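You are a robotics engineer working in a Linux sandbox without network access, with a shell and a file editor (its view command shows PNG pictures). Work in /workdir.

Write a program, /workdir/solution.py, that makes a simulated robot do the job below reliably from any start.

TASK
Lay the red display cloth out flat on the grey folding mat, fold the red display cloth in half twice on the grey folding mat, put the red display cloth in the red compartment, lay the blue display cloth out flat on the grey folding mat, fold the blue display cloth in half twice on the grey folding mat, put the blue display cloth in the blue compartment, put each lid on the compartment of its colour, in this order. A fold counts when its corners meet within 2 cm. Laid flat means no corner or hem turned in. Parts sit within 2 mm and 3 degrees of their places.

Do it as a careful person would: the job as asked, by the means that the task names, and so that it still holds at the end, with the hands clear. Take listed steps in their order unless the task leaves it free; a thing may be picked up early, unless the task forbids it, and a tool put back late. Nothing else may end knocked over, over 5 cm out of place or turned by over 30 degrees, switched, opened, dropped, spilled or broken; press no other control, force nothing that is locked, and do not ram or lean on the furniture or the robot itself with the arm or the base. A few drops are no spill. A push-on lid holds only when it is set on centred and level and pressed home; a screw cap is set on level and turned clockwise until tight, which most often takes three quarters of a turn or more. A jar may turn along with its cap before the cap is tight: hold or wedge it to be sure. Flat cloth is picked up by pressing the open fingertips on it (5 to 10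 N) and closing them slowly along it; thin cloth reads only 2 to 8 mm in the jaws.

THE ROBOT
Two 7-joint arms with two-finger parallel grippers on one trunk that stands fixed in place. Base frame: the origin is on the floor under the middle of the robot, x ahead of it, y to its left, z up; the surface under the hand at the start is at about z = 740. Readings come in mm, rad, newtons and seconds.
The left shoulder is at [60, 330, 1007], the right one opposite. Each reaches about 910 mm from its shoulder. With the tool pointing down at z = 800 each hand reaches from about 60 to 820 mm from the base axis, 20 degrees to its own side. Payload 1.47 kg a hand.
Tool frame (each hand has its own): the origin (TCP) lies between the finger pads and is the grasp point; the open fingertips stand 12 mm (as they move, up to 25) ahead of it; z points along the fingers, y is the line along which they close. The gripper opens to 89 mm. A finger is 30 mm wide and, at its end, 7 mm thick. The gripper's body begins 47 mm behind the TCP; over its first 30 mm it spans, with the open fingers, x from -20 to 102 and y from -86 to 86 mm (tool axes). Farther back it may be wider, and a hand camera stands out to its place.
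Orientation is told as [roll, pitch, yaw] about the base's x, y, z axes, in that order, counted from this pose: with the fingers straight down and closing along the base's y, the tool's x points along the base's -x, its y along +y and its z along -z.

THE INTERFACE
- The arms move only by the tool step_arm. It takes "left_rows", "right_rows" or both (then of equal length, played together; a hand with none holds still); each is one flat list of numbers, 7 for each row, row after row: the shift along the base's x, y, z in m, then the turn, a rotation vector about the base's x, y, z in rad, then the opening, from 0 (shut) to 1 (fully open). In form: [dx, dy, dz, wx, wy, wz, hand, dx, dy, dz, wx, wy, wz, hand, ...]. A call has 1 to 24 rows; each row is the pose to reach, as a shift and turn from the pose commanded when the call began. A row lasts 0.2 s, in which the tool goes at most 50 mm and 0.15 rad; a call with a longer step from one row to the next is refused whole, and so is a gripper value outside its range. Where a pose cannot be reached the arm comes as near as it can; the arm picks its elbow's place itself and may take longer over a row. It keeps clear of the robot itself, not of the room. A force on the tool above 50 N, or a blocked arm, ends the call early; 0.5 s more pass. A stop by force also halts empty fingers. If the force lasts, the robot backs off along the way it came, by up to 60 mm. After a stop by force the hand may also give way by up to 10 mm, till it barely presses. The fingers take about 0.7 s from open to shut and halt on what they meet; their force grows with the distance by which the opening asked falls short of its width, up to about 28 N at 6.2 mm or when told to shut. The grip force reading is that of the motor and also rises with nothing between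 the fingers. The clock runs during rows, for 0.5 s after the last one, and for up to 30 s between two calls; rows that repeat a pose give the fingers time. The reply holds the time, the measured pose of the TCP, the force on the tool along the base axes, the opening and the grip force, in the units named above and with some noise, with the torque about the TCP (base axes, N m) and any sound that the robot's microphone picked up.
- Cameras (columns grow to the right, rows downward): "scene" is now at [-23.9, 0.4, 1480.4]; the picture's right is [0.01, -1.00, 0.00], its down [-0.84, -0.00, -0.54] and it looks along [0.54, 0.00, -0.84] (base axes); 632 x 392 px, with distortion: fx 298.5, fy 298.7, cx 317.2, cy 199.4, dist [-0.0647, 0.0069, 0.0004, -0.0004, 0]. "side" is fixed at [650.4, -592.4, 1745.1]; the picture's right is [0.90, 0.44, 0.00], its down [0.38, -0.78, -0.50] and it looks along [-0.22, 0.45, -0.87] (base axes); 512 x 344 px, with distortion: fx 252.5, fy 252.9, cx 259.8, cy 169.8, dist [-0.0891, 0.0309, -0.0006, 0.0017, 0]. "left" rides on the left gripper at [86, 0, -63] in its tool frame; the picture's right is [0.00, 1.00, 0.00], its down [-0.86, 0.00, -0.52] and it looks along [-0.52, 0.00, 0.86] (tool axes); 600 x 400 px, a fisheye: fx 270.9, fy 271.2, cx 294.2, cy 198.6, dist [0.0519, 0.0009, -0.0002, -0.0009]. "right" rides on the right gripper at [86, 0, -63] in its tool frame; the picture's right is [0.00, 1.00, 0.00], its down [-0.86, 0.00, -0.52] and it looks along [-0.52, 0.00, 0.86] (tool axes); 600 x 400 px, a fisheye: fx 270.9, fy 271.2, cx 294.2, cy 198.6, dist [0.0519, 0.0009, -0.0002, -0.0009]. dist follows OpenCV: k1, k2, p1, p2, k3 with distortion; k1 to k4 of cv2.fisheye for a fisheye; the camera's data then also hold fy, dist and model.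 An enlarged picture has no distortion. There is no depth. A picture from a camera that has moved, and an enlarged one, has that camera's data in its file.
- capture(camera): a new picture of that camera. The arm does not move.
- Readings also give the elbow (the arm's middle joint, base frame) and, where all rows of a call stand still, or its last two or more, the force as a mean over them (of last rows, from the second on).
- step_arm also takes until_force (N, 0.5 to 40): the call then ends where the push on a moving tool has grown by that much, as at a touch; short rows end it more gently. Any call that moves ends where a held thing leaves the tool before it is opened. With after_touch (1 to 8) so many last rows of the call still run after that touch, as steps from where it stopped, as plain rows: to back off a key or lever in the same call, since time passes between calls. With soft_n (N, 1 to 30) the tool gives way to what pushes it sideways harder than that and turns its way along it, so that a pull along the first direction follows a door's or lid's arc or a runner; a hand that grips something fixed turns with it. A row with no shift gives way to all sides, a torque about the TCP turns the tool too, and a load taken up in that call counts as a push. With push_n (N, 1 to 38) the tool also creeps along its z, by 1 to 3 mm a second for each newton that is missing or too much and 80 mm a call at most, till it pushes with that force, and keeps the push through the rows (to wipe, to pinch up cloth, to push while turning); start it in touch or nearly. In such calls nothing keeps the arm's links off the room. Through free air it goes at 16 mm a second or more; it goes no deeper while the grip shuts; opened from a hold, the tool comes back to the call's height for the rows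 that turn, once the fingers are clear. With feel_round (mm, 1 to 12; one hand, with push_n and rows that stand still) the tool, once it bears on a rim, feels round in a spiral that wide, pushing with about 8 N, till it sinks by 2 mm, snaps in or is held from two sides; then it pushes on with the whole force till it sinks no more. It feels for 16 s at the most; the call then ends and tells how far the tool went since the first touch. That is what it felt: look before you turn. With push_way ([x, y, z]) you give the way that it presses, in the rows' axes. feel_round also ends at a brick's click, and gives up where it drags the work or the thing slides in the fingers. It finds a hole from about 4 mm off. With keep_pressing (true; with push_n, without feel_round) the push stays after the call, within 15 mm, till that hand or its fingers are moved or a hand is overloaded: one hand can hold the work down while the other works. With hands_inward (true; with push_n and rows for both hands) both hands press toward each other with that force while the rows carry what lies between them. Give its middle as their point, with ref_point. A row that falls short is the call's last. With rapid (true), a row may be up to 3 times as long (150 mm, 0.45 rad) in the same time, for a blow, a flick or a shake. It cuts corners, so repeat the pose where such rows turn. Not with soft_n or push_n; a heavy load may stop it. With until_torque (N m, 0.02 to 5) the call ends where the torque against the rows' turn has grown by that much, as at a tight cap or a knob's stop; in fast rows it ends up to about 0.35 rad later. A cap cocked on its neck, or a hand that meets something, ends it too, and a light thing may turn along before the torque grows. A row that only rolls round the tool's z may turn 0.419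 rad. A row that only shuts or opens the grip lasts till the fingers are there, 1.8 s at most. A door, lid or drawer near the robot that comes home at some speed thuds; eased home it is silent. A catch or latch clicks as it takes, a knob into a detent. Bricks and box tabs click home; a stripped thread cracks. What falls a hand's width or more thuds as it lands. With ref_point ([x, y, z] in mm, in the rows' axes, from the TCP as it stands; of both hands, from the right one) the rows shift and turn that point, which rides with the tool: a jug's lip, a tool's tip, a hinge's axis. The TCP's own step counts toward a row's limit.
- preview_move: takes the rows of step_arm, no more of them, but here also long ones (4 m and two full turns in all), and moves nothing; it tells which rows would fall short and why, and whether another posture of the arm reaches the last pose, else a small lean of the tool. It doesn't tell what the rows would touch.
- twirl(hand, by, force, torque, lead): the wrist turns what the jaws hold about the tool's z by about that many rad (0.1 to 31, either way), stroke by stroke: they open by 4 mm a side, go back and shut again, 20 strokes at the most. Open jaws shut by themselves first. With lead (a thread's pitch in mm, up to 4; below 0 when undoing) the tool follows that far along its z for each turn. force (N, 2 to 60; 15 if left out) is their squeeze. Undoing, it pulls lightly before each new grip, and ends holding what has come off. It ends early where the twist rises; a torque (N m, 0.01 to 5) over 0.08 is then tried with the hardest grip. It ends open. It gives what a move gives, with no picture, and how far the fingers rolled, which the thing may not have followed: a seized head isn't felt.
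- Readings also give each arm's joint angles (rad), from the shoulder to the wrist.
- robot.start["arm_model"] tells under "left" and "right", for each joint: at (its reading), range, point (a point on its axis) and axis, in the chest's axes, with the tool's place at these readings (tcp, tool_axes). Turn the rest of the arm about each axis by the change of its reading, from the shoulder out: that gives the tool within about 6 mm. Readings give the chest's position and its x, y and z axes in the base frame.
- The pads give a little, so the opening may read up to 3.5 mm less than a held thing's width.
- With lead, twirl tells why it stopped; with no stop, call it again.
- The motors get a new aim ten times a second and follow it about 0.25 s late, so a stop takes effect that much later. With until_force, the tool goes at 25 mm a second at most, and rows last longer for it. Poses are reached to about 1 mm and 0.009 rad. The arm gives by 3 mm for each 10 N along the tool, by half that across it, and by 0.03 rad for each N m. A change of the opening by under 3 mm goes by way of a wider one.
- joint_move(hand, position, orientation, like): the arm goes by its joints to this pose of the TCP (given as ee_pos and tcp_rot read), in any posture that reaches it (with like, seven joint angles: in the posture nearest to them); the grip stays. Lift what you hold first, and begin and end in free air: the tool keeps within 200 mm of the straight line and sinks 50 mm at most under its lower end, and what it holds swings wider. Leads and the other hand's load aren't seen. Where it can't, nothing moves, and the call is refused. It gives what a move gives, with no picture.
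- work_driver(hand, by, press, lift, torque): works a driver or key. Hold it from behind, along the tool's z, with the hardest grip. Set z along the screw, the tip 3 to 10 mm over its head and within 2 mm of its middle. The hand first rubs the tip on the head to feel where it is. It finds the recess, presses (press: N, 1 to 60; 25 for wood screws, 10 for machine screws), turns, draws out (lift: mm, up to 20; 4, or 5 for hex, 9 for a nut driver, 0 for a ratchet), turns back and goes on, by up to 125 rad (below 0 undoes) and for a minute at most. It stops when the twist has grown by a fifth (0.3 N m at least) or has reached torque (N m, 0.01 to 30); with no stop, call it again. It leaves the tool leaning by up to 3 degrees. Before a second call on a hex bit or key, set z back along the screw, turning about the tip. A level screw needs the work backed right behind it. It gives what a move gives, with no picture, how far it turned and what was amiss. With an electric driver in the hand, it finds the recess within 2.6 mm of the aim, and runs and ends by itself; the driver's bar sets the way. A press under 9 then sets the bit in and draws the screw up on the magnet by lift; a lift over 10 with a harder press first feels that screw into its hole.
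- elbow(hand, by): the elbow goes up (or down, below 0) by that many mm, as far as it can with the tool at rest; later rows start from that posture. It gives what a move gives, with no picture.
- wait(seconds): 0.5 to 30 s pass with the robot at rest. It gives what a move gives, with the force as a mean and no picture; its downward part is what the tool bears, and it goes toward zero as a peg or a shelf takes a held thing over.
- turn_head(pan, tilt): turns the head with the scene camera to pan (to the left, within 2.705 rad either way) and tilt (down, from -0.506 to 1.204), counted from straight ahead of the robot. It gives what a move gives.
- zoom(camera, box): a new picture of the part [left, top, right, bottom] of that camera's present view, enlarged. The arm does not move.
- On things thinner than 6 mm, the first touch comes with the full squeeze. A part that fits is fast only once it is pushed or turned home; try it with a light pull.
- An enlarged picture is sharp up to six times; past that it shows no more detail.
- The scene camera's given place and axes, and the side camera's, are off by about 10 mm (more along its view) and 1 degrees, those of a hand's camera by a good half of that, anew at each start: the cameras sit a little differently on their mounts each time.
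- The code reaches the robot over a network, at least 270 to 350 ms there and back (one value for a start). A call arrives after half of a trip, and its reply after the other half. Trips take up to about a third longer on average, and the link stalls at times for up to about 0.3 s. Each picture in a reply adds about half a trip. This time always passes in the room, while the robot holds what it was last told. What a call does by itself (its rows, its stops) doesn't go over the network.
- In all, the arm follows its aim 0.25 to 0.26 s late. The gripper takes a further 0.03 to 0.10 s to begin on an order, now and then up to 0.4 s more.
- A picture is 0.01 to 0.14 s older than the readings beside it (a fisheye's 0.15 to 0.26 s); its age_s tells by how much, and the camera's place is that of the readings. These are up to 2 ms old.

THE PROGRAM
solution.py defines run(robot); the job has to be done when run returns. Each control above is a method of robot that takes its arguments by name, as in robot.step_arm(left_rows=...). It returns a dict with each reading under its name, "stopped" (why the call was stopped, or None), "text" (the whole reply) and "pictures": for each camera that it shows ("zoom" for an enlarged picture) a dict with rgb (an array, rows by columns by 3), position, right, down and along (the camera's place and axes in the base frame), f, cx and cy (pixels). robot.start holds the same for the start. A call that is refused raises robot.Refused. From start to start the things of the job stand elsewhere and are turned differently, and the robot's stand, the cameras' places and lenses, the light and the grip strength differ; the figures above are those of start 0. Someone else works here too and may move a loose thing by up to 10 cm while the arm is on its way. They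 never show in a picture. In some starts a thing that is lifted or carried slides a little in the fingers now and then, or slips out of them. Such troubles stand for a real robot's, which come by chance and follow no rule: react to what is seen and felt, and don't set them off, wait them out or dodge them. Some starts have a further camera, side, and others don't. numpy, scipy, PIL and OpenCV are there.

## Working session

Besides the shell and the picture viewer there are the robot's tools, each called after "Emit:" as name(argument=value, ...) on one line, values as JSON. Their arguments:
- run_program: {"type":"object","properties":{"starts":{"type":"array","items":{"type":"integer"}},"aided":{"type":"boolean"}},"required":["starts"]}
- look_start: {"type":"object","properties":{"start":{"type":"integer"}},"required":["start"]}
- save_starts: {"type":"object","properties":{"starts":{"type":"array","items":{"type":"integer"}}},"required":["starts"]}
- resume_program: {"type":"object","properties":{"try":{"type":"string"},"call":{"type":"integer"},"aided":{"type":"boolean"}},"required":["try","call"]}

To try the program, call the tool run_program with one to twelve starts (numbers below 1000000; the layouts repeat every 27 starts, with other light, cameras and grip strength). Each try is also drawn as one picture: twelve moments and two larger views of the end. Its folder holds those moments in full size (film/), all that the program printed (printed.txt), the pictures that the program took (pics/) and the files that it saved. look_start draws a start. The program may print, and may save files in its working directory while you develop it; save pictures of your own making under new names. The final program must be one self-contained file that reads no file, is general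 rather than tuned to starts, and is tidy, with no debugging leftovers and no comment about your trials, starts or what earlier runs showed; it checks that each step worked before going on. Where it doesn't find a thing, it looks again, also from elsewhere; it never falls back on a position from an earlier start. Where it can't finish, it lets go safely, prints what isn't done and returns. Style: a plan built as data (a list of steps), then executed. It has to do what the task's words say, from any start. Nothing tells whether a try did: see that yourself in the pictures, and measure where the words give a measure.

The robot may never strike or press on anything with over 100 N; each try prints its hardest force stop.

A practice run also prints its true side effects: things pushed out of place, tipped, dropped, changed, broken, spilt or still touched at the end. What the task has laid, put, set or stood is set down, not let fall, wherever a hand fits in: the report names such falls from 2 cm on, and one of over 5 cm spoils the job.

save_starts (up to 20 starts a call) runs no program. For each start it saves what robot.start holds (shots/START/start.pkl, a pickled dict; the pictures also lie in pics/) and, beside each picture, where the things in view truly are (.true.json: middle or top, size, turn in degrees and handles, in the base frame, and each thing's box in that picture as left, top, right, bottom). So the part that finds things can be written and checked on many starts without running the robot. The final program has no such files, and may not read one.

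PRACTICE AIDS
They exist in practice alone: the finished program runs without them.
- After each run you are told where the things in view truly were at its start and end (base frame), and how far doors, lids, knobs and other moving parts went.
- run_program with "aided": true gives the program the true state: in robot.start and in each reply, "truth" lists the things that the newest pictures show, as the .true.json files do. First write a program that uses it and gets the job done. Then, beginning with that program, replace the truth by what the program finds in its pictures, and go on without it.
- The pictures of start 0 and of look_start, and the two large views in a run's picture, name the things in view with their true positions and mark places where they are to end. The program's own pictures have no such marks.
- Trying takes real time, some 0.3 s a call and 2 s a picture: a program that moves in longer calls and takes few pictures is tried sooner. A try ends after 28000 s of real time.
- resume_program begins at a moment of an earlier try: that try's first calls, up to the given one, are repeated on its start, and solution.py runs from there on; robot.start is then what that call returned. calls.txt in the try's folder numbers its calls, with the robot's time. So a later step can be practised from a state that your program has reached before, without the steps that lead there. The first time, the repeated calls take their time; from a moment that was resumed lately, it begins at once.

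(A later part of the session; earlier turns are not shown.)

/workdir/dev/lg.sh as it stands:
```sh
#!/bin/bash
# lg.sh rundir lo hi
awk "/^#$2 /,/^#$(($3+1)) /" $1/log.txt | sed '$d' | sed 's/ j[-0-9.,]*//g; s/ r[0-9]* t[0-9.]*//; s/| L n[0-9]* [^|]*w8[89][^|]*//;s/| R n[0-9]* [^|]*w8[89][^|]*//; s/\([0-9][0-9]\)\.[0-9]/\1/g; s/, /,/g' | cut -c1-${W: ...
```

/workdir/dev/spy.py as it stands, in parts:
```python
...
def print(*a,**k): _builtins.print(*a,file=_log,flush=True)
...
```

```bash
cd /workdir; dev/lg.sh runs/063_start64 219 229 | cut -c1-210; echo; grep -n "passed its limit" runs/063_start6[47]/log.txt | grep -v "^[^#]*Could" | cut -c1-190; echo; dev/lg.sh runs/063_start64 505 542 | sed 's/!! stops so far[^/]*//' | cut -c1-220
```

```text
#219 pinch<lay_flat  | L n6 [452,225,782] F[0,0,0] w2.4 g6 | R n6 [591,-29,786] F[-1,1,0] w2.2 g8
#220 spread_out<lay_flat  | L n12 [598,213,1044] F[0,-2,1] w2.4 g6 | R n12 [593,-68,1045] F[0,3,-1] w2.2 g8
#221 spread_out<lay_flat [2.5] | L n10 [599,219,1044] F[1,-4,0] w2.4 g7 | R n10 [593,-75,1046] F[1,4,0] w2.2 g8 !! stopped in row 4 (left hand): the force on the tool changed by as much as was asked; the comman
#222 spread_out<lay_flat  | L n18 [490,235,782] F[-1,-2,0] w2.4 g6 | R n18 [493,-53,781] F[0,1,0] w2.2 g8
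#223 release<spread_out  | L n6 [482,235,822] F[0,-1,0] w16 g0 | R n6 [481,-54,823] F[0,1,0] w16 g0
#224 look_down<see_cloth  
#225 look_down<see_cloth zoom['right']
#226 strip_fingers<see_cloth  | L n14 [574,-78,1107] F[-6,-40,-16] w28 g0 
#227 strip_fingers<see_cloth  | L n10 [580,-40,949] F[4,4,0] w29 g0 !! stops so far: 1,the hardest at 53 N / stopped in row 6 (left hand): the force on the tool passed its limit at 53 N (the readings are from a
Could not lay the red cloth out flat on the mat: a move ended early: stopped in row 6 (left hand): the force on the tool passed its limit at 53 N (the readings are from after the stop); the commanded pose is no
#228 let_go  | L n3 [576,-47,953] F[0,1,-1] w39 g0 
#229 look_down<see_cloth  

runs/063_start64/log.txt:274:#227 strip_fingers<see_cloth  r999 t687.5 | L n10 [580.7,-40.3,949.9] F[4,4,0] w29.7 g0 j0.5,-0.2,1.3,2.3 !! stops so far: 1,the hardest at 53 N / stopped in row
runs/063_start64/log.txt:629:#510 pinch<lay_flat  r2240 t1532.8 | L n16 [663.5,115.9,776.0] F[0,0,0] w32.0 g0 j0.3,-0.3,1.0,1.7 | R n16 [595.7,-80.2,776.6] F[-3,0,4] w35.6 g0 j-0.0,0.1,0.8,2
runs/063_start64/log.txt:644:#523 pinch<lay_flat  r2323 t1604.8 | L n18 [673.3,110.3,777.8] F[0,-1,-1] w38.6 g0 j0.3,-0.3,1.0,1.7 | R n18 [604.1,-82.3,807.9] F[-3,-1,5] w38.3 g1 j-0.1,0.0,0.
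runs/063_start64/log.txt:645:#524 pinch<lay_flat  r2325 t1606.4 | L n7 [685.1,107.5,768.6] F[0,0,2] w16.8 g0 j0.3,-0.3,1.1,1.7 | R n7 [619.8,-78.1,809.0] F[0,-1,5] w15.0 g0 j-0.1,0.0,0.9,1.9
runs/063_start64/log.txt:646:#525 pinch<lay_flat  r2328 t1608.0 | L n7 [686.9,106.6,768.4] F[-1,1,3] w13.4 g0 j0.3,-0.3,1.1,1.7 | R n7 [623.4,-77.0,809.0] F[0,0,4] w12.6 g0 j-0.1,0.1,0.9,1.9
runs/063_start64/log.txt:647:#526 pinch<lay_flat  r2330 t1609.5 | L n7 [694.5,104.2,768.3] F[0,-1,2] w13.4 g0 j0.3,-0.3,1.1,1.7 | R n7 [628.3,-76.6,809.1] F[-2,-1,7] w13.3 g1 j-0.1,0.1,0.9,1
runs/063_start64/log.txt:648:#527 pinch<lay_flat  r2333 t1611.2 | L n9 [695.6,103.3,768.1] F[0,-1,3] w0.0 g22 j0.3,-0.3,1.1,1.7 | R n9 [631.5,-76.0,808.1] F[0,0,6] w0.0 g23 j-0.1,0.1,0.9,1.9
runs/063_start64/log.txt:657:#534 pinch<lay_flat  r2347 t1628.5 | L n12 [690.6,103.2,798.9] F[0,0,-2] w45.6 g0 j0.3,-0.2,1.1,1.6 | R n12 [601.7,-81.1,808.1] F[-1,0,3] w45.9 g0 j-0.1,0.1,0.9,
runs/063_start64/log.txt:658:Trying again: a move ended early: stopped in row 12 (right hand): the force on the tool passed its limit at 50 N (the readings are from after the stop); the comm
runs/063_start67/log.txt:508:#399 pinch<fold_over  r1745 t1212.1 | L n7 [267.9,184.0,768.3] F[0,0,1] w2.3 g12 j0.6,0.4,0.4,2.0 | R n7 [277.1,-34.8,768.3] F[0,0,1] w9.4 g17 j0.1,-0.1,0.4,2.5 

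#505 release<spread_out  | L n6 [482,207,823] F[-1,-1,0] w15 g0 | R n6 [480,-53,822] F[0,1,-1] w15 g0 
#506 look_down<see_cloth  
#507 look_down<see_cloth zoom['right']
   CLOTH red spread 0.74 sides [166. 244. 230. 271.] cut [18.  8.  2.  4.] TRUE 0.7 768 [[601,-93,745],[505,1,744],[461,210,755],[670,130,754]]
#508 pinch<lay_flat  | L n24 [661,114,861] F[0,0,0] w32 g0 | R n24 [595,-81,861] F[1,0,0] w32 g0 
#509 pinch<lay_flat  | L n3 [664,115,789] F[2,0,-1] w32 g0 | R n3 [598,-79,799] F[0,1,9] w34 g2 
#510 pinch<lay_flat  | L n16 [663,115,776] F[0,0,0] w32 g0 | R n16 [595,-80,776] F[-3,0,4] w35 g0 / stopped in row 4 (right hand): the force on the tool passed its limit at 50 N (th
#511 pinch<lay_flat  | L n7 [678,109,768] F[0,0,1] w3.6 g0 | R n7 [612,-79,775] F[-2,0,4] w34 g17 / stopped in row 7 (left hand): the held thing left the tool; the commanded pose is
#512 pinch<lay_flat  | L n7 [677,109,767] F[0,1,11] w3.6 g0 | R n7 [613,-78,775] F[2,1,18] w33 g17 
#513 pinch<lay_flat  | L n7 [677,109,767] F[0,0,11] w3.6 g0 | R n7 [619,-79,775] F[-2,0,20] w34 g17 
#514 pinch<lay_flat  | L n6 [668,111,782] F[0,0,0] w0.0 g22 | R n6 [608,-81,783] F[0,0,0] w33 g17 
Trying again: the cloth is not in the fingers.
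#515 let_go<lay_flat  | L n4 [668,170,859] F[0,-1,0] w0.0 g23 | R n4 [608,-27,859] F[0,0,0] w33 g17 
#516 let_go<lay_flat  | R n4 [607,-25,777] F[0,0,0] w33 g17 
#517 let_go<lay_flat  | L n3 [669,168,863] F[1,0,0] w39 g0 | R n3 [608,-25,783] F[0,0,0] w39 g0 
#518 look_down<see_cloth  
#519 look_down<see_cloth zoom['right']
#520 look_down<see_cloth  
#521 look_down<see_cloth zoom['right']
   CLOTH red spread 0.76 sides [167. 246. 239. 269.] cut [18.  7.  2.  4.] TRUE 0.73 767 [[599,-96,748],[509,2,744],[464,211,755],[682,125,750]]
#522 pinch<lay_flat  | L n12 [674,107,784] F[0,0,-1] w38 g0 | R n12 [603,-82,807] F[-3,0,30] w41 g6 
#523 pinch<lay_flat  | L n18 [673,110,777] F[0,-1,-1] w38 g0 | R n18 [604,-82,807] F[-3,-1,5] w38 g1 / stopped in row 3 (right hand): the force on the tool passed its limit at 60 N 
#524 pinch<lay_flat  | L n7 [685,107,768] F[0,0,2] w16 g0 | R n7 [619,-78,809] F[0,-1,5] w15 g0 / stopped in row 3 (right hand): the force on the tool passed its limit at 68 N (the 
#525 pinch<lay_flat  | L n7 [686,106,768] F[-1,1,3] w13 g0 | R n7 [623,-77,809] F[0,0,4] w12 g0 / stopped in row 4 (right hand): the force on the tool passed its limit at 62 N (the 
#526 pinch<lay_flat  | L n7 [694,104,768] F[0,-1,2] w13 g0 | R n7 [628,-76,809] F[-2,-1,7] w13 g1 / stopped in row 4 (right hand): the force on the tool passed its limit at 67 N (th
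#527 pinch<lay_flat  | L n9 [695,103,768] F[0,-1,3] w0.0 g22 | R n9 [631,-76,808] F[0,0,6] w0.0 g23 / stopped in row 5 (right hand): the force on the tool passed its limit at 65 N (
#528 pinch<lay_flat  | L n2 [688,105,783] F[1,0,1] w0.0 g23 | R n2 [621,-79,808] F[5,1,33] w0.0 g22 
Trying again: the cloth is not in the fingers.
#529 let_go<lay_flat  | L n3 [689,106,787] F[0,-1,0] w40 g0 | R n3 [613,-80,795] F[-1,1,15] w45 g9 
#530 look_down<see_cloth  
#531 look_down<see_cloth zoom['right']
#532 look_down<see_cloth  
#533 look_down<see_cloth zoom['right']
   CLOTH red spread 0.81 sides [171. 247. 240. 269.] cut [18. 13.  2.  1.] TRUE 0.77 766 [[607,-94,741],[520,3,744],[488,217,755],[700,117,751]]
#534 pinch<lay_flat  | L n12 [690,103,798] F[0,0,-2] w45 g0 | R n12 [601,-81,808] F[-1,0,3] w45 g0 / stopped in row 12 (right hand): the force on the tool passed its limit at 50 N (
Trying again: a move ended early: stopped in row 12 (right hand): the force on the tool passed its limit at 50 N (the readings are from after the stop); the commanded pose is now the measured one.
#535 let_go<lay_flat  | L n3 [692,103,806] F[1,-1,0] w45 g0 | R n3 [601,-80,811] F[0,0,0] w45 g0 
#536 look_down<see_cloth  
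#537 look_down<see_cloth zoom['right']
#538 look_down<see_cloth  
#539 look_down<see_cloth zoom['right']
   CLOTH red spread 0.81 sides [171. 248. 240. 269.] cut [18. 13.  2.  1.] TRUE 0.77 766 [[607,-94,741],[520,3,744],[488,217,755],[700,117,751]]
#540 pinch<lay_flat  | L n12 [690,107,788] F[0,1,0] w53 g0 | R n12 [601,-78,791] F[0,0,6] w55 g2 
#541 pinch<lay_flat  | L n22 [718,92,768] F[-1,1,9] w4.4 g3 | R n22 [633,-79,774] F[0,-1,24] w33 g15 
.but(opening=17).shifted(z=1))},3),(closing,4))
  File "solution.py",line 246,in attempt
    return self.play(rows,**options)
           ~~~~~~~~~^^^^^^^^^^^^^^^^^
  File "solution.py",line 226,in play
    self.reading = self.robot.step_arm(**numbers,**options)
                   ~~~~~~~~~~~~~~~~~~~^^^^^^^^^^^^^^^^^^^^^^
  File "solution.py",line 1659,in f
    try: o=getattr(s._r,name)(**k);s.n+=1
           ~~~~~~~~~~~~~~~~~~^^^^^
           ~~~~~~~~~~~~^^
    nap()
    ~~~^^
       ~~~~~~~~~~~~~^^^^^^^^^^^^^^^^^^^^
  File "solution.py",line 1642,in _alarm
    def _alarm(*a): raise Watchdog()
                    ^^^^^^^^^^^^^^^^
<run_path>.Watchdog
```

```bash
cd /workdir; cat dev/motion.py
```

```text
# ---------------------------------------------------------------- moving

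class Pose:
    """A hand's pose, told by its fingertips: xy is their middle and z their lowest point.

    facing is the bearing of the camera's side of the hand, counted on without wrapping; the fingers close across it.
    lean is the way the fingers point off the vertical, and its length is the angle.
    """

    def __init__(self, xy, z, facing, lean=(0.0, 0.0), opening=0.0):
        self.xy, self.z, self.facing = np.array(xy, float), float(z), float(facing)
        self.lean, self.opening = np.array(lean, float), float(opening)

    @staticmethod
    def of_tool(tcp, turn, near_facing, opening):
        fingers = turn.apply([0, 0, 1])
        lean = unit(fingers[:2]) * np.arccos(np.clip(-fingers[2], -1, 1))
        facing = heading((Rotation.from_rotvec([-lean[1], lean[0], 0]) * turn).apply([1, 0, 0]))
        return Pose((0, 0), 0, near_facing + wrap(facing - near_facing), lean, opening).with_point_at(np.zeros(3), tcp)

    def but(self, **changes):
        return Pose(**{**vars(self), **changes})

    def shifted(self, xy=(0.0, 0.0), z=0.0):
        return self.but(xy=self.xy + xy, z=self.z + z)

    def blend(self, other, t):
        return Pose(**{name: value + t * (getattr(other, name) - value) for name, value in vars(self).items()})

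    def with_point_at(self, tool_point, place):
        shift = place - self.tcp - self.rotation.apply(tool_point)
        return self.shifted(shift[:2], shift[2])

    @property
    def rotation(self):
        return Rotation.from_rotvec([self.lean[1], -self.lean[0], 0]) * Rotation.from_euler("xz", [np.pi, self.facing])

    @property
    def tcp(self):
        axes = self.rotation.as_matrix()
        dip = np.abs(axes[2, :2]) @ [FINGER_WIDTH / 2, min(self.opening, 45) / 2 + FINGER_THICKNESS]
        drawn_back = (self.opening - 18) ** 2 / 390
        return np.array([*self.xy, self.z + dip]) - (FINGER_AHEAD - drawn_back) * axes[:, 2]


def each(poses, change):
    return {hand: change(pose) for hand, pose in poses.items()}


class Arms:
    """Moves the two hands through waypoints, each a dict of poses by hand, and keeps them apart."""

    def __init__(self, robot):
        self.robot = robot
        self.reading = robot.start
        chest = np.array(robot.start["chest position"])
        self.shoulder = {hand: chest + robot.start["arm_model"][hand]["point"][0] for hand in HANDS}
        self.height_error = dict.fromkeys(HANDS, 0.0)
        self.pose = {}
        for hand in HANDS:
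            roll = SIDE[hand] * self.reading[hand + "_joint angles"][6]
            self.pose[hand] = self.measured(hand, self.bearing(hand, self.reading[hand + "_ee_pos"][:2]) + roll)

    def bearing(self, hand, xy):
        return heading(xy - self.shoulder[hand][:2])

    def range_to(self, hand, xy):
        return distance(xy, self.shoulder[hand][:2])

    def width(self, hand):
        return self.reading[hand + "_grip_width"]

    def tool_frame(self, hand):
        turn = Rotation.from_euler("xyz", self.reading[hand + "_tcp_rot"]) * Rotation.from_euler("y", np.pi)
        return np.array(self.reading[hand + "_ee_pos"], float), turn

    def measured(self, hand, near_facing=None, opening=None):
        near_facing = self.pose[hand].facing if near_facing is None else near_facing
        pose = Pose.of_tool(*self.tool_frame(hand), near_facing, self.width(hand) if opening is None else opening)
        return pose.shifted(z=-self.height_error[hand])

    def take_bearings(self, hands):
        """Counts further moves from where the hands really are, which takes out the arms' sag."""
        for hand in hands:
            self.pose[hand] = self.measured(hand, opening=self.pose[hand].opening)

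    def overreach(self, hand, pose):
        fingers = pose.rotation.apply([0, 0, 1])
        arm = pose.tcp - WRIST_BEHIND * fingers - self.shoulder[hand]
        along = arm @ fingers
        return np.hypot(along, np.linalg.norm(arm - along * fingers) - WRIST_ASIDE) - WRIST_REACH

    def reachable(self, hand, pose):
        """The pose, leaning outward as much as the arm needs to get there."""
        outward = towards(self.bearing(hand, pose.xy))
        for _ in range(12):
            missing = self.overreach(hand, pose)
            if missing <= 1:
                return pose
            pose = pose.but(lean=pose.lean + min(missing / 270, 0.2) * outward)
        raise Setback(f"the {hand} hand cannot reach {np.round(pose.tcp)}")

    def rock(self, hand, poses):
        """The least lean about the fingers' closing line, which keeps both tips down, that puts the poses within reach."""
        way = towards(poses[0].facing) * np.sign(np.cos(poses[0].facing - self.bearing(hand, poses[0].xy)))
        for angle in np.arange(0, 0.31, 0.02):
            if all(self.overreach(hand, pose.but(lean=pose.lean + angle * way)) < -3 for pose in poses):
                return angle * way
        return None

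    def can_face(self, hand, pose):
        return abs(pose.facing - self.bearing(hand, pose.xy)) <= WRIST_ROLL

    def clearance(self, poses):
        """The gap between the two hands with their cameras, wrists and forearms."""
        middles = []
        for hand in HANDS:
            balls = poses[hand].tcp + poses[hand].rotation.apply(HAND_BALLS[:, :3])
            wrist = poses[hand].tcp + poses[hand].rotation.apply([0, 0, -WRIST_BEHIND])
            home = unit((self.shoulder[hand] - wrist) * [1, 1, 0])
            middles.append(np.vstack([balls, wrist + np.outer([76, 150], home)]))
        radii = np.r_[HAND_BALLS[:, 3], 60, 60]
        return (cdist(*middles) - radii - radii[:, None]).min()

    def rows(self, waypoints, speed=240.0, least_rows=1):
        rows = [self.pose]
        for waypoint in waypoints:
            waypoint, fewest = waypoint if isinstance(waypoint, tuple) else (waypoint, least_rows)
            last = rows[-1]
            goal = {hand: self.reachable(hand, pose) for hand, pose in waypoint.items()}
            count = max(fewest, *(distance(pose.tcp, last[hand].tcp) / (speed * ROW_TIME) for hand, pose in goal.items()),
                        *(np.hypot(pose.facing - last[hand].facing, distance(pose.lean, last[hand].lean)) / ROW_TURN
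                          for hand, pose in goal.items()))
            for count in int(np.ceil(count)) + np.array([0, 1, 2, 4, 8, 16]):
                leg = [{**last, **{hand: self.reachable(hand, last[hand].blend(pose, (k + 1) / count))
                                   for hand, pose in goal.items()}} for k in range(count)]
                if all((b[hand].rotation * a[hand].rotation.inv()).magnitude() < 0.149 and distance(a[hand].tcp, b[hand].tcp) < 49.9
                       for a, b in zip([last] + leg, leg) for hand in goal):
                    break
            rows += leg
        return rows[1:]

    def keeps_apart(self, rows):
        return min(map(self.clearance, rows), default=0) >= min(0, self.clearance(self.pose) - 2)

    def play(self, rows, **options):
        """Sends rows to the robot. Returns why they ended early, or None."""
        hands = [hand for hand in HANDS if any(row[hand] is not self.pose[hand] for row in rows)]
        for first in range(0, len(rows), ROWS_PER_CALL):
            part = rows[first:first + ROWS_PER_CALL]
            numbers = {hand + "_rows": [number for row in part for number in self.numbers(hand, row[hand])] for hand in hands}
            self.reading = self.robot.step_arm(**numbers, **options)
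            trouble = self.reading["stopped"] or ("out of reach" if "out of reach" in self.reading["text"] else None)
            self.pose = dict(part[-1])
            if trouble or "push_n" in options:
                for hand in hands:
                    self.pose[hand] = self.measured(hand, part[len(part) // 2][hand].facing, part[-1][hand].opening)
            if trouble:
                return trouble
        return None

    def numbers(self, hand, pose):
        start = self.pose[hand]
        turn = (pose.rotation * start.rotation.inv()).as_rotvec()
        return [float(number) for number in (*(pose.tcp - start.tcp) / 1000, *turn, np.clip(pose.opening / FULL_OPENING, 0, 1))]

    def attempt(self, *waypoints, speed=240.0, least_rows=1, **options):
        """A move that may be stopped. Returns why it was, or None."""
        rows = self.rows(waypoints, speed, least_rows)
        if not self.keeps_apart(rows):
            raise Setback("the hands would meet")
        return self.play(rows, **options)

    def move(self, *waypoints, **options):
        trouble = self.attempt(*waypoints, **options)
        if trouble:
            raise Setback(f"a move ended early: {trouble}")

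    def unwind(self, hand):
        """Brings the elbow back over the arm's line if the joints have wound up. The hand ends where it is."""
        joints, pose = self.reading[hand + "_joint angles"], self.pose[hand]
        if abs(joints[2]) > WOUND_UP or abs(joints[4]) > 2 * WOUND_UP or joints[5] < 0:
            bearing = self.bearing(hand, pose.xy - WRIST_BEHIND * pose.lean)
            like = np.array([-SIDE[hand] * bearing, 0, 0, joints[3], 0, 1.2, SIDE[hand] * (pose.facing - bearing)])
            angles = (pose.rotation * Rotation.from_euler("y", -np.pi)).as_euler("xyz")
            with suppress(self.robot.Refused):
                self.reading = self.robot.joint_move(hand=hand, position=pose.tcp.tolist(), orientation=angles.tolist(), like=like.tolist())
                if self.reading["stopped"]:
                    self.take_bearings([hand])

    def route(self, goals):
        """Rows that take hands to their goals above everything on the table, and round each other if need be, or None."""
        risen = {hand: self.pose[hand].but(z=max(self.pose[hand].z, CLEAR_Z)) for hand in goals}
        above = each(goals, lambda pose: pose.but(z=max(pose.z, CLEAR_Z)))
        for apart in (0, 50, 100, 160):
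            detour = [{hand: pose.shifted((0, SIDE[hand] * apart)) for hand, pose in poses.items()} for poses in (risen, above)]
            making_way = {hand: pose if self.pose[hand].z >= CLEAR_Z else self.pose[hand] for hand, pose in detour[0].items()}
            rows = self.rows([making_way, {hand: pose.but(z=risen[hand].z) for hand, pose in making_way.items()}, *detour, above, goals],
                             least_rows=0)
            if self.keeps_apart(rows):
                return rows
        return None

    def travel(self, goals):
        for hand in goals:
            if self.pose[hand].opening > 0 and self.pose[hand].z > CLEAR_Z + 80 > goals[hand].z:
                self.unwind(hand)
        rows = self.route(goals)
        trouble = "the hands would meet" if rows is None else self.play(rows)
        if trouble:
            raise Setback(f"a move ended early: {trouble}")

    def approach(self, goals):
        """Travels to the goals, while a hand that has none and holds nothing makes way."""
        idle = {OTHER[hand]: self.aside(OTHER[hand], pose.xy) for hand, pose in goals.items() if self.pose[OTHER[hand]].opening > 0}
        self.travel({**idle, **goals})

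    def aside(self, hand, xy):
        """A pose that leaves the room over xy to the other hand. What the hand holds stays level in it."""
        pose = self.pose[hand]
        outward = max(SIDE[hand] * xy[1] + 400, SIDE[hand] * pose.xy[1])
        place = np.array([np.clip(xy[0], 400, 480), SIDE[hand] * np.clip(outward, 200, 680)])
        if pose.opening == 0:
            return pose.but(xy=place, z=TABLE_Z + 200)
        bearing = self.bearing(hand, place)
        return Pose(place, TABLE_Z + 200, np.clip(pose.facing, bearing - 2, bearing + 2), opening=FULL_OPENING)

    def vantage(self, hand, xy, height, facing, offset=(0.0, 0.0)):
        """A pose with the camera aimed at xy from as nearly above xy + offset as the arm allows, clear of the fingers."""
        outward = towards(self.bearing(hand, xy))
        for short in sorted(range(-240, 500, 20), key=abs):
            slant = short * outward - offset
            lean = 0.28 * towards(facing) + unit(slant) * np.arctan2(np.linalg.norm(slant), height)
            pose = Pose(xy, 0, facing, lean, FULL_OPENING).with_point_at(CAMERA_AT, lifted(xy - slant, TABLE_Z + height))
            if self.overreach(hand, pose) <= -10 and self.range_to(hand, pose.xy - WRIST_BEHIND * lean) >= NEAREST_REACH:
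                return pose
        raise Setback(f"the {hand} hand cannot look at {np.round(xy)}")
```

```bash
cd /workdir; grep -n "^FIRST_FOLD\|^SECOND_FOLD\|^PIN_H\|STROKE_CL.*=" dev/job_062.py | cut -c1-160; cat dev/f9.py | head -30; dev/lg.sh runs/063_start61 76 104 | cut -c1-200; cat dev/exp12.py
```

```text
9:STROKE_CLEARANCE = {1: 2.5, 2: 5.5, 4: 4.3}
14:FIRST_FOLD, SECOND_FOLD = Fold(2, 0.0, 10.4, (1, 0)), Fold(4, 0.85, 36, (1, -9))
import sys,re,numpy as np
np.set_printoptions(precision=2,suppress=True,linewidth=200)
R=[]
def rd(l): return {h:(np.array(eval(p)),np.array(eval(F)),float(w),float(g)) for h,p,F,w,g in re.findall(r'\| (.) n\d+ (\[.*?\]) F(\[.*?\]) w(\S+) g(\d+)',l)}
for d in sys.argv[1:]:
    st=0;P=[];M=[];C=[]
    for l in open(d+'/log.txt'):
        if l[0]=='#': n=int(l.split()[0][1:])
        if 'pinch<fold_over' in l and '|' in l: P.append(rd(l))
        if re.match(r'#\d+ fold_over<halve +r',l): M.append(rd(l))
        if l.startswith('   CORNER') and '[[' in l: C.append((np.array([float(x) for x in re.findall(r'-?\d+\.',l)][2:4]),np.array(eval(l[l.index('[['):]))[order]))
        if l.startswith('   CLOTH') and '[[' in l:
            now=np.array(eval(l[l.index('[['):]))
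            if len(M)==3 and len(C)==2:
                a,c=last[order],now[order]
                for i,(h,b,t) in enumerate((('L',0,1),('R',3,2))):
                    mid=C[i][1];p=[q[h] for q in P if h in q and q[h][2]<20]
                    R.append(dict(tag=d[6:].replace('start','')+':%d%s'%(n,h),R=i,dx=c[t,0]-c[b,0],top_vs_hand=c[t,0]-M[2][h][0][0],base_moved=c[b,0]-mid[b,0],corerr=C[i][0][0]-mid[b,0],hand_vs_cor=M[2][h][0][0]-C[i][0][0],w=M[2][h][2],g=M[2][h][3],w0=p[0][2],
                      basez=mid[b,2]-742,topz0=a[t,2]-742,held_z=mid[t,2]-M[0][h][0][2],held_x=mid[t,0]-M[0][h][0][0],ten=abs(M[0][h][1][1]),topz=c[t,2]-742,grip_x=p[0][0][0]-a[t,0],skew=(a[0,0]-a[3,0])*(1-2*i),drag=mid[b,0]-a[b,0],fz=p[0][1][2]))
            last=now;P=[];M=[];C=[]
        if l.startswith('Done: lay'): order=[np.argmax(last[:,:2]@v) for v in((1,1),(-1,1),(-1,-1),(1,-1))]
K=[k for k in R[0] if k!='tag'];X={k:np.array([r[k] for r in R],float) for k in K};print(len(R))
for k in K: print('%-12s L %.1f R %.1f sd %.1f  r(dx) %.2f r(top) %.2f'%(k,np.median(X[k][::2]),np.median(X[k][1::2]),X[k].std(),np.corrcoef(X[k],X['dx'])[0,1],np.corrcoef(X[k],X['top_vs_hand'])[0,1]))
for r in sorted(R,key=lambda r:r['dx']):
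    if abs(r['dx'])>10: print(r['tag'],*('%s %.3g'%(k,r[k]) for k in('dx','top_vs_hand','base_moved','corerr','hand_vs_cor','w','g','held_z','basez','topz0','topz')))
#76 look_down<see_cloth zoom['right']
   CLOTH red spread 1.01 sides [255. 254. 257. 252.] cut [2. 2. 2. 2.] TRUE 0.97 755 [[429,112,747],[680,91,755],[667,-160,744],[420,-137,754]]
Done: lay the red cloth out flat on the mat.
   VARIANT near A
#77 pinch<fold_over  | L n10 [433,97,787] F[-1,0,0] w32 g0 | R n10 [424,-123,788] F[0,0,0] w31 g0
#78 pinch<fold_over  | L n16 [419,97,767] F[2,0,8] w2.9 g14 | R n16 [412,-122,768] F[3,0,11] w6.0 g8
#79 pinch<fold_over  | L n6 [422,98,787] F[-1,-1,2] w2.2 g13 | R n6 [413,-124,785] F[1,1,0] w2.0 g28
#80 fold_over<halve  | L n7 [546,89,850] F[0,0,0] w2.2 g13 | R n7 [534,-133,850] F[0,1,0] w2.0 g28
#81 fold_over<halve capture['left']
   CORNER [668.  96.] [652.  99.] TRUE [[547,102,836],[646,96,754],[640,-154,745],[534,-143,841]]
#82 fold_over<halve capture['right']
   CORNER [ 655. -158.] [ 647. -152.] TRUE [[546,102,836],[646,96,754],[641,-154,745],[534,-143,842]]
#83 fold_over<halve  | L n5 [632,84,786] F[1,0,0] w2.2 g13 | R n5 [624,-136,784] F[0,-1,-1] w2.0 g28
#84 fold_over<halve  | L n2 [638,84,778] F[1,0,3] w2.2 g13 | R n2 [630,-137,778] F[0,0,0] w2.0 g28
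#85 release<fold_over  | L n6 [649,84,817] F[0,0,1] w15 g0 | R n6 [640,-136,817] F[0,0,0] w16 g0
#86 stroke<fold_over  | L n3 [609,85,802] F[0,0,1] w9.6 g0 | R n3 [601,-135,802] F[0,0,0] w10 g0
#87 stroke<fold_over  | L n24 [634,85,799] F[-1,0,1] w54 g0 | R n24 [627,-136,798] F[-1,0,0] w53 g0
#88 look_down<see_cloth  
#89 look_down<see_cloth zoom['right']
   CLOTH red spread 0.52 sides [129. 254. 133. 261.] cut [3. 4. 8. 3.] TRUE 0.5 755 [[666,92,743],[646,98,751],[644,-155,743],[650,-150,745]]
   GAP (89,'red','half1',743,6.9,[129,254,133,261],[[666,92,743],[646,98,751],[644,-155,743],[650,-150,745]])
   LAYERS [[0,5],[-6,1],[-2,3],[-4,1]]
   GAP (89,'red','half2',743,15,[129,254,133,261],[[666,92,743],[646,98,751],[644,-155,743],[650,-150,745]])
   LAYERS [[-2,-9],[-4,-7],[-3,-3],[-15,-1]]
Done: fold the red cloth in half.
#90 pinch<fold_over  | L n16 [581,-136,786] F[0,1,-1] w48 g0 
#91 pinch<fold_over  | L n20 [583,-118,768] F[0,-2,9] w4.0 g10
#92 pinch<fold_over  | L n6 [582,-108,783] F[0,0,0] w3.5 g10
#93 fold_over<quarter  | L n5 [593,-22,849] F[0,0,-1] w3.5 g9
#94 fold_over<quarter capture['left']
   CORNER [667.  85.] [666. 105.] TRUE [[666,92,743],[646,98,751],[646,-47,826],[648,-51,842]]
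#95 fold_over<quarter  | L n7 [600,60,808] F[1,0,0] w3.5 g9
#96 fold_over<quarter  | L n2 [599,77,799] F[-1,0,0] w3.5 g9
#97 release<fold_over  | L n6 [600,119,831] F[0,0,0] w19 g0
#98 stroke<fold_over  | L n8 [602,41,806] F[-1,0,0] w14 g0
#99 stroke<fold_over  | L n24 [601,73,797] F[-1,0,0] w72 g0
#100 fold_over<quarter zoom['left']
   SNAP ('str',100,'red',[[668,90,743],[648,97,748],[666,76,764],[668,94,753]],764,72)
#101 quarter<fold  | L n6 [655,93,803] F[0,0,0] w9.8 g0
#102 quarter<fold  | L n16 [655,94,802] F[0,-1,0] w9.8 g0
#103 look_down<see_cloth  
#104 look_down<see_cloth zoom['right']
   CLOTH red spread 0.28 sides [132. 133. 140. 133.] cut [4. 6. 4. 8.] TRUE 0.27 762 [[668,90,743],[648,97,747],[667,78,755],[669,93,750]]
   GAP (104,'red','four',743,31,[132,133,140,133],[[668,90,743],[648,97,747],[667,78,755],[669,93,750]])
   LAYERS [[-2,-4],[-4,-2],[-2,-16],[-9,7],[-21,9]]
Could not fold the red cloth in half again: the corners of the red cloth are 32 mm apart.
def _gap(self,g,view,corner,z,hidden):
    r=_spy[0];t=r.truth.get(_looks[-1]['colour']+' display cloth',{})
    print('   GAP',(r.n,_looks[-1]['colour'],'four' if self.spread<.4 else 'half%d'%corner,z,round(float(pdist(g).max()),1),self.sides().round().tolist(),t.get('own_corners')))
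    print('   LAYERS',g.round().astype(int).tolist())
_after(Cloth,'layers',_gap)
def run(robot):
    r=Spy(robot,2100)
    try: _run(r)
    except BaseException: print(_tb.format_exc()[-900:])
```

```bash
cd /workdir; timeout 100 python3 dev/f9.py runs/063_* | cut -c1-190; echo; timeout 100 python3 dev/f9.py runs/062_* | head -19| cut -c1-190; grep -n "def find_corner" -A22 dev/vision.py; grep -n "def squared_corner" -A16 dev/vision.py;  grep -n "def innermost_hem" -A22 dev/vision.py
```

```text
130
R            L 0.0 R 1.0 sd 0.5  r(dx) -0.14 r(top) 0.14
dx           L 4.0 R 2.0 sd 7.9  r(dx) 1.00 r(top) 0.69
top_vs_hand  L 18.6 R 19.6 sd 8.1  r(dx) 0.69 r(top) 1.00
base_moved   L 3.0 R 3.0 sd 4.4  r(dx) -0.19 r(top) 0.26
corerr       L 3.0 R 4.0 sd 3.5  r(dx) 0.48 r(top) 0.19
hand_vs_cor  L -13.1 R -17.9 sd 4.2  r(dx) -0.06 r(top) -0.52
w            L 2.2 R 2.1 sd 0.7  r(dx) 0.18 r(top) 0.37
g            L 24.0 R 24.0 sd 9.1  r(dx) 0.11 r(top) -0.06
w0           L 2.8 R 3.2 sd 1.6  r(dx) 0.15 r(top) 0.21
basez        L 4.0 R 3.0 sd 4.8  r(dx) 0.30 r(top) 0.03
topz0        L 3.0 R 9.0 sd 5.3  r(dx) -0.08 r(top) -0.04
held_z       L -22.9 R -14.1 sd 7.0  r(dx) 0.06 r(top) 0.13
held_x       L -0.2 R -0.3 sd 1.7  r(dx) 0.15 r(top) 0.16
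ten          L 1.0 R 1.0 sd 1.2  r(dx) -0.04 r(top) 0.06
topz         L 9.0 R 6.0 sd 4.9  r(dx) -0.23 r(top) -0.25
grip_x       L -6.6 R -8.8 sd 4.1  r(dx) 0.18 r(top) -0.00
skew         L 3.0 R -3.0 sd 16.6  r(dx) -0.07 r(top) 0.13
drag         L -27.0 R -26.0 sd 5.8  r(dx) -0.27 r(top) -0.45
fz           L 8.0 R 9.0 sd 3.5  r(dx) -0.02 r(top) 0.05
63_61:241L dx 11 top_vs_hand 21.9 base_moved -1 corerr 1 hand_vs_cor -12.9 w 2.3 g 12 held_z -5.9 basez 4 topz0 16 topz 1
63_64:97L dx 11 top_vs_hand 24.7 base_moved 1 corerr 2 hand_vs_cor -14.7 w 2.4 g 27 held_z -21 basez 1 topz0 4 topz 12
63_75:541R dx 11 top_vs_hand 39.8 base_moved 10 corerr 1 hand_vs_cor -19.8 w 2.1 g 15 held_z -15.8 basez 2 topz0 3 topz 3
63_62:520R dx 12 top_vs_hand 27.3 base_moved 7 corerr 12 hand_vs_cor -20.3 w 2.2 g 12 held_z -16.2 basez 18 topz0 10 topz 4
63_65:73R dx 12 top_vs_hand 19.2 base_moved -3 corerr 6 hand_vs_cor -16.2 w 2 g 27 held_z -27.1 basez 9 topz0 1 topz 16
63_67:114L dx 12 top_vs_hand 20.9 base_moved -1 corerr 3 hand_vs_cor -12.9 w 2.2 g 6 held_z -13.4 basez 1 topz0 2 topz 4
63_70:340R dx 12 top_vs_hand 21.2 base_moved 3 corerr 9 hand_vs_cor -15.2 w 1.7 g 28 held_z -13.5 basez 12 topz0 12 topz 6
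63_67:479L dx 13 top_vs_hand 24.1 base_moved 1 corerr 6 hand_vs_cor -16.1 w 2.4 g 27 held_z -6.9 basez 6 topz0 8 topz 7
63_75:181L dx 13 top_vs_hand 23 base_moved 5 corerr 7 hand_vs_cor -12 w 2.2 g 15 held_z -25 basez 10 topz0 1 topz 16
63_57:217L dx 14 top_vs_hand 25.8 base_moved 5 corerr 9 hand_vs_cor -15.8 w 2.5 g 25 held_z -25.3 basez 12 topz0 3 topz 12
63_67:276R dx 14 top_vs_hand 25.8 base_moved 1 corerr 10 hand_vs_cor -20.8 w 2.7 g 9 held_z -15.4 basez 10 topz0 2 topz 5
63_77:312L dx 14 top_vs_hand 17.4 base_moved -2 corerr 2 hand_vs_cor -7.4 w 1.7 g 27 held_z -14.3 basez 5 topz0 4 topz 4
63_62:207L dx 15 top_vs_hand 28.5 base_moved 2 corerr 0 hand_vs_cor -11.5 w 2 g 28 held_z -16 basez 1 topz0 14 topz 1
63_64:181L dx 15 top_vs_hand 21.6 base_moved 2 corerr 8 hand_vs_cor -12.6 w 2.3 g 28 held_z -3.6 basez 11 topz0 11 topz 4
63_61:297L dx 16 top_vs_hand 22 base_moved -2 corerr 6 hand_vs_cor -14 w 2.2 g 28 held_z -24.7 basez 6 topz0 2 topz 11
63_77:362R dx 17 top_vs_hand 36.6 base_moved 1 corerr 2 hand_vs_cor -20.6 w 2.3 g 24 held_z -5.9 basez 4 topz0 12 topz 1
63_61:241R dx 18 top_vs_hand 37 base_moved 4 corerr 7 hand_vs_cor -22 w 2.4 g 28 held_z -25.1 basez 9 topz0 1 topz 11
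63_64:281R dx 19 top_vs_hand 28.6 base_moved 1 corerr 8 hand_vs_cor -16.6 w 2 g 5 held_z -15.7 basez 7 topz0 8 topz 8
63_72:84L dx 19 top_vs_hand 33.6 base_moved 3 corerr 1 hand_vs_cor -12.6 w 2 g 8 held_z -24.8 basez 1 topz0 1 topz 1
63_72:245L dx 19 top_vs_hand 35.4 base_moved 1 corerr 3 hand_vs_cor -18.4 w 2.7 g 12 held_z -8.6 basez 3 topz0 -1 topz 3
63_77:467L dx 19 top_vs_hand 29.7 base_moved 5 corerr 6 hand_vs_cor -11.7 w 2 g 11 held_z -22.9 basez 6 topz0 13 topz 6
63_61:89L dx 20 top_vs_hand 27.1 base_moved 0 corerr 6 hand_vs_cor -13.1 w 2.2 g 13 held_z -14.7 basez 12 topz0 5 topz 1
63_64:338L dx 21 top_vs_hand 25.3 base_moved -3 corerr 6 hand_vs_cor -13.3 w 2.1 g 5 held_z -14.8 basez 10 topz0 1 topz 5
63_61:297R dx 22 top_vs_hand 41.5 base_moved 3 corerr 4 hand_vs_cor -20.5 w 2.9 g 14 held_z -15.6 basez 1 topz0 10 topz 1
63_65:382R dx 32 top_vs_hand 45.9 base_moved 8 corerr 17 hand_vs_cor -22.9 w 2.6 g 28 held_z -13.9 basez 16 topz0 2 topz 2
63_64:478L dx 38 top_vs_hand 47.6 base_moved 9 corerr 15 hand_vs_cor -15.6 w 2.4 g 28 held_z -12.5 basez 14 topz0 11 topz 1

102
R            L 0.0 R 1.0 sd 0.5  r(dx) 0.12 r(top) 0.19
dx           L -1.0 R 1.0 sd 9.3  r(dx) 1.00 r(top) 0.80
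top_vs_hand  L 11.9 R 16.7 sd 7.9  r(dx) 0.80 r(top) 1.00
base_moved   L 1.0 R 2.0 sd 4.3  r(dx) -0.40 r(top) 0.06
corerr       L 3.0 R 5.0 sd 3.2  r(dx) 0.43 r(top) 0.35
hand_vs_cor  L -15.4 R -18.1 sd 3.2  r(dx) -0.05 r(top) -0.43
w            L 1.9 R 2.2 sd 0.7  r(dx) -0.03 r(top) 0.23
g            L 28.0 R 22.0 sd 9.1  r(dx) 0.15 r(top) -0.03
w0           L 3.5 R 3.3 sd 1.7  r(dx) -0.04 r(top) 0.03
basez        L 2.0 R 3.0 sd 5.4  r(dx) 0.19 r(top) 0.14
topz0        L 6.0 R 10.0 sd 5.7  r(dx) 0.00 r(top) -0.01
held_z       L -14.8 R -14.1 sd 6.9  r(dx) 0.02 r(top) -0.03
held_x       L -0.4 R -0.2 sd 1.4  r(dx) -0.08 r(top) -0.05
ten          L 0.0 R 1.0 sd 0.9  r(dx) 0.03 r(top) -0.00
topz         L 8.0 R 7.0 sd 4.6  r(dx) -0.14 r(top) -0.13
grip_x       L -8.8 R -8.3 sd 3.8  r(dx) 0.16 r(top) 0.20
skew         L 0.0 R 0.0 sd 15.1  r(dx) 0.05 r(top) 0.09
drag         L -24.0 R -25.0 sd 5.3  r(dx) 0.01 r(top) -0.17
319:def find_corner(view, colour, near, yaw, outward, box):
320-    """The squared corner of the cloth that lies close to the place."""
321-    outlines = [outline for outline, _ in TopView(view, near, 45, MAT_Z + 1, 1).without(box, colour).patches(colour, 200)]
322-    corner = squared_corner(np.vstack(outlines), yaw, outward) if outlines else None
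323-    if corner is None or distance(corner, near) > 40:
324-        raise Setback(f"a corner of the {colour} cloth is not where it was")
325-    return corner
326-
327-
328-class Eyes:
329-    """Takes pictures and knows how each camera really sits."""
330-
331-    def __init__(self, robot, arms):
332-        self.robot, self.arms = robot, arms
333-        self.full = dict(robot.start["pictures"])
334-        self.mount = {camera: np.zeros(6) for camera in self.full}
335-        self.gains = {camera: np.ones(3) for camera in self.full}
336-
337-    def look(self, camera, points=None):
338-        """A new view from the camera, enlarged round the points if any are given."""
339-        if points is None:
340-            picture = self.full[camera] = self.robot.capture(camera=camera)["pictures"][camera]
341-        else:
313:def squared_corner(points, yaw, outward):
314-    """The corner, on the outward side, of the rectangle with that yaw round the points."""
315-    axes = np.array([axis * np.sign(axis @ outward) for axis in Spot(0, 0, yaw).axes])
316-    return (points @ axes.T).max(axis=0) @ axes
317-
318-
319-def find_corner(view, colour, near, yaw, outward, box):
320-    """The squared corner of the cloth that lies close to the place."""
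321-    outlines = [outline for outline, _ in TopView(view, near, 45, MAT_Z + 1, 1).without(box, colour).patches(colour, 200)]
322-    corner = squared_corner(np.vstack(outlines), yaw, outward) if outlines else None
323-    if corner is None or distance(corner, near) > 40:
324-        raise Setback(f"a corner of the {colour} cloth is not where it was")
325-    return corner
326-
327-
328-class Eyes:
329-    """Takes pictures and knows how each camera really sits."""
297:def innermost_hem(view, corner, along, inward, z):
298-    """How far in from a corner of the outline the innermost layer ends.
299-
300-    Its hem is a step from shade to light: faint and straight where it lies flat, strong where it stands up in waves.
301-    """
302-    depths, runs, slopes = np.arange(-4, 46, 0.5), np.arange(16.0, 48.0), np.arange(-0.3, 0.31, 0.03)
303-    insets = depths + slopes[:, None, None] * (runs[:, None] - runs.mean())
304-    points = lifted(corner + runs[:, None, None] * along + insets[..., None] * inward, z)
305-    light = np.log(view.colours(points.reshape(-1, len(depths), 3)).rgb.sum(axis=-1) + 9).reshape(insets.shape)
306-    steps = gaussian_filter1d(light, 1.6, order=1) - gaussian_filter1d(light, 4, order=1)
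307-    wavy = np.median(np.where(steps[len(slopes) // 2] > 0.018, depths, 0).max(axis=1))
308-    straight = steps.reshape(len(slopes), 4, -1, len(depths)).mean(axis=2).min(axis=1)
309-    peaks = find_peaks(straight.max(axis=0), height=0.006, distance=6)[0]
310-    return max([wavy - 2, *(depths[k] - 20 * slopes[straight[:, k].argmax()] for k in peaks)])
311-
312-
313-def squared_corner(points, yaw, outward):
314-    """The corner, on the outward side, of the rectangle with that yaw round the points."""
315-    axes = np.array([axis * np.sign(axis @ outward) for axis in Spot(0, 0, yaw).axes])
316-    return (points @ axes.T).max(axis=0) @ axes
317-
318-
319-def find_corner(view, colour, near, yaw, outward, box):
```

```bash
cd /workdir; cat > dev/f10.py <<'E'
import sys,re,numpy as np,itertools
np.set_printoptions(precision=2,suppress=True,linewidth=200)
R=[];Q=[]
def rd(l): return {h:(np.array(eval(p)),np.array(eval(F)),float(w),float(g)) for h,p,F,w,g in re.findall(r'\| (.) n\d+ (\[.*?\]) F(\[.*?\]) w(\S+) g(\d+)',l)}
for d in sys.argv[1:]:
    P=[];M=[];C=[];M2=[];run='063' in d;v=0;LY=[];S=None
    for l in open(d+'/log.txt'):
        if l[0]=='#': n=int(l.split()[0][1:])
        if l.startswith('   VARIANT'): v=run and l.split()[-1]=='B'
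        if l.startswith('   LAYERS'): LY.append(np.array(eval(l[10:])))
        if l.startswith("   SNAP ('str'"): S=np.array(eval(l[8:])[3])[order]
        if 'pinch<fold_over' in l and '|' in l: P.append(rd(l))
        if re.match(r'#\d+ fold_over<halve +r',l): M.append(rd(l))
        if re.match(r'#\d+ fold_over<quarter +r',l): M2.append(rd(l))
        if l.startswith('   CORNER') and '[[' in l: z=np.array([float(x) for x in re.findall(r'-?\d+\.',l)]);C.append((z[2:4],np.array(eval(l[l.index('[['):]))[order],z[:2]))
        if l.startswith('   CLOTH') and '[[' in l:
            now=np.array(eval(l[l.index('[['):]))
            if len(M)==3 and len(C)==2:
                a,c=last[order],now[order]
                for i,(h,b,t) in enumerate((('L',0,1),('R',3,2))):
                    mid=C[i][1];p=[q[h] for q in P if h in q and q[h][2]<20]
                    R.append(dict(y=c[t,0]-c[b,0]-(M[2][h][0][0]-C[i][0][0]),dx=c[t,0]-c[b,0],run=run,R=i,v=v,w=min(M[2][h][2],3.2),g=M[2][h][3],w0=p[0][2],np=len(p),
                       drag=C[i][0][0]-C[i][2][0]-15,dragm=(C[0][0][0]-C[0][2][0]+C[1][0][0]-C[1][2][0])/2-15,rest=C[i][0][0]-p[0][0][0],restm=C[i][2][0]+15-p[0][0][0],side=sides[2-2*i],fz=p[0][1][2],fx=p[0][1][0],cut=cuts[3-3*i],cutf=cuts[2-i],x=p[0][0][0],zrel=M[2][h][0][2],dragy=(C[i][0][1]-C[i][2][1])*(1-2*i),frel=M[2][h][1][2]))
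            if len(M2)==3 and len(C)==1 and S is not None and abs(S[3,1]-S[0,1])<50:
                h=list(M2[0])[0];p=[q[h] for q in P if h in q and q[h][2]<20];r,lf=LY[-2],LY[-1]
                if len(r)>3 and len(lf)>3:
                  Q.append(dict(y=(S[2,1]+S[3,1])/2-S[0,1]-(M2[2][h][0][1]-C[0][0][1]),x=(S[2,0]+S[3,0])/2-S[0,0],sp=S[2,1]-S[3,1],run=run,R=h=='R',v=v,w=min(M2[2][h][2],6),g=M2[2][h][3],w0=p[0][2],drag=C[0][0][1]-C[0][2][1]-15,dragx=C[0][0][0]-C[0][2][0],
                    rest=C[0][0][1]-p[0][0][1],s0=sides[0],s1=sides[1],s2=sides[2],s3=sides[3],rx=r[3,0],ry=r[3,1],rvx=r[2,0],rvy=r[2,1],lx=lf[3,0],ly=lf[3,1],lvx=lf[2,0],lvy=lf[2,1],fz=p[0][1][2],hx=M2[2][h][0][0]-C[0][0][0],slant=M2[2][h][0][0]-p[0][0][0]))
            last=now;P=[];M=[];C=[];M2=[];S=None
            sides,cuts=[[float(x) for x in re.findall(r'\d+',s)] for s in re.findall(r'\[([\d. ]+)\]',l)[:2]]
def fit(R,t,skip,base):
    X={k:np.array([r[k] for r in R],float) for k in R[0]};y=X[t];ch=list(base);print('==',t,len(y),'sd',y.std().round(1))
    def f(ks):
        A=np.c_[np.ones(len(y)),*[X[k]-X[k].mean() for k in ks]];H=A@np.linalg.pinv(A);e=(y-H@y)/(1-np.diag(H));return np.sqrt((e**2).mean()),np.linalg.pinv(A)@y
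    for _ in range(5):
        k=min((k for k in X if k not in ch+skip),key=lambda k:f(ch+[k])[0]);ch.append(k);s,c=f(ch);print(round(s,2),dict(zip(['1']+ch,c.round(2).tolist())),'mean %.1f sd %.1f'%(X[k].mean(),X[k].std()))
fit(R,'y',['y','dx'],['run']);fit(R,'dx',['y','dx'],['run'])
for t in('y','x','sp'): fit(Q,t,['y','x','sp'],['run'])
E
timeout 100 python3 dev/f10.py runs/062_* runs/063_*
```

```text
Traceback (most recent call last):
  File "/workdir/dev/f10.py", line 15, in <module>
    if l.startswith('   CORNER') and '[[' in l: z=np.array([float(x) for x in re.findall(r'-?\d+\.',l)]);C.append((z[2:4],np.array(eval(l[l.index('[['):]))[order],z[:2]))
                                                                                                                                                            ^^^^^
NameError: name 'order' is not defined
```

```bash
cd /workdir; sed -i "s/^def fit(R,t/        if l.startswith('Done: lay'): order=[np.argmax(last[:,:2]@v) for v in((1,1),(-1,1),(-1,-1),(1,-1))]\ndef fit(R,t/" dev/f10.py; timeout 100 python3 dev/f10.py runs/062_* runs/063_*
```

```text
== y 232 sd 9.6
8.9 {'1': 19.34, 'run': 2.23, 'w': 8.27} mean 2.1 sd 0.4
8.75 {'1': 19.34, 'run': 0.89, 'w': 8.28, 'x': 0.04} mean 378.0 sd 48.0
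8.63 {'1': 19.34, 'run': 1.28, 'w': 9.79, 'x': 0.04, 'g': 0.2} mean 19.3 sd 9.1
8.57 {'1': 19.34, 'run': 0.78, 'w': 9.98, 'x': 0.04, 'g': 0.18, 'restm': 0.28} mean 258.7 sd 4.7
8.49 {'1': 19.34, 'run': 0.76, 'w': 9.68, 'x': 0.04, 'g': 0.18, 'restm': 0.31, 'R': 2.7} mean 0.5 sd 0.5
== dx 232 sd 8.7
8.41 {'1': 3.09, 'run': 2.15, 'x': 0.04} mean 378.0 sd 48.0
8.37 {'1': 3.09, 'run': 1.73, 'x': 0.04, 'side': 0.32} mean 253.8 sd 3.5
8.31 {'1': 3.09, 'run': 2.02, 'x': 0.04, 'side': 0.37, 'cutf': 0.93} mean 3.2 sd 1.4
8.27 {'1': 3.09, 'run': 1.93, 'x': 0.04, 'side': 0.38, 'cutf': 0.98, 'w': 2.4} mean 2.1 sd 0.4
8.21 {'1': 3.09, 'run': 2.19, 'x': 0.04, 'side': 0.38, 'cutf': 0.89, 'w': 3.57, 'g': 0.15} mean 19.3 sd 9.1
== y 81 sd 11.7
9.62 {'1': 27.03, 'run': -5.86, 'slant': -0.53} mean 6.1 sd 12.7
9.38 {'1': 27.03, 'run': -4.27, 'slant': -0.52, 's2': -1.39} mean 128.0 sd 1.8
9.19 {'1': 27.03, 'run': -3.78, 'slant': -0.48, 's2': -1.56, 'fz': 1.35} mean 8.8 sd 1.8
9.04 {'1': 27.03, 'run': -3.64, 'slant': -0.51, 's2': -1.6, 'fz': 1.45, 'lvy': 1.59} mean -3.0 sd 1.8
8.97 {'1': 27.03, 'run': -3.33, 'slant': -0.53, 's2': -1.58, 'fz': 1.44, 'lvy': 1.62, 'g': 0.19} mean 21.4 sd 9.2
== x 81 sd 7.0
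6.83 {'1': 2.94, 'run': 1.24, 's2': 1.17} mean 128.0 sd 1.8
6.8 {'1': 2.94, 'run': 1.53, 's2': 1.18, 's0': -0.62} mean 128.0 sd 2.0
6.77 {'1': 2.94, 'run': 1.66, 's2': 1.13, 's0': -0.66, 'lvx': 0.56} mean -2.5 sd 1.8
6.76 {'1': 2.94, 'run': 1.36, 's2': 0.87, 's0': -0.8, 'lvx': 0.67, 'dragx': -0.77} mean -1.6 sd 1.9
6.77 {'1': 2.94, 'run': 1.85, 's2': 0.78, 's0': -0.81, 'lvx': 0.74, 'dragx': -0.82, 'rvy': 0.69} mean 2.9 sd 1.5
== sp 81 sd 8.9
8.17 {'1': 9.16, 'run': 6.64, 'g': -0.23} mean 21.4 sd 9.2
8.01 {'1': 9.16, 'run': 6.69, 'g': -0.25, 'slant': 0.14} mean 6.1 sd 12.7
7.93 {'1': 9.16, 'run': 6.64, 'g': -0.26, 'slant': 0.16, 'lvy': -0.81} mean -3.0 sd 1.8
7.91 {'1': 9.16, 'run': 8.11, 'g': -0.25, 'slant': 0.15, 'lvy': -0.82, 'v': -3.38} mean 0.2 sd 0.4
7.88 {'1': 9.16, 'run': 6.61, 'g': -0.24, 'slant': 0.13, 'lvy': -0.83, 'v': -3.54, 'lx': -0.26} mean -4.1 sd 5.5
```

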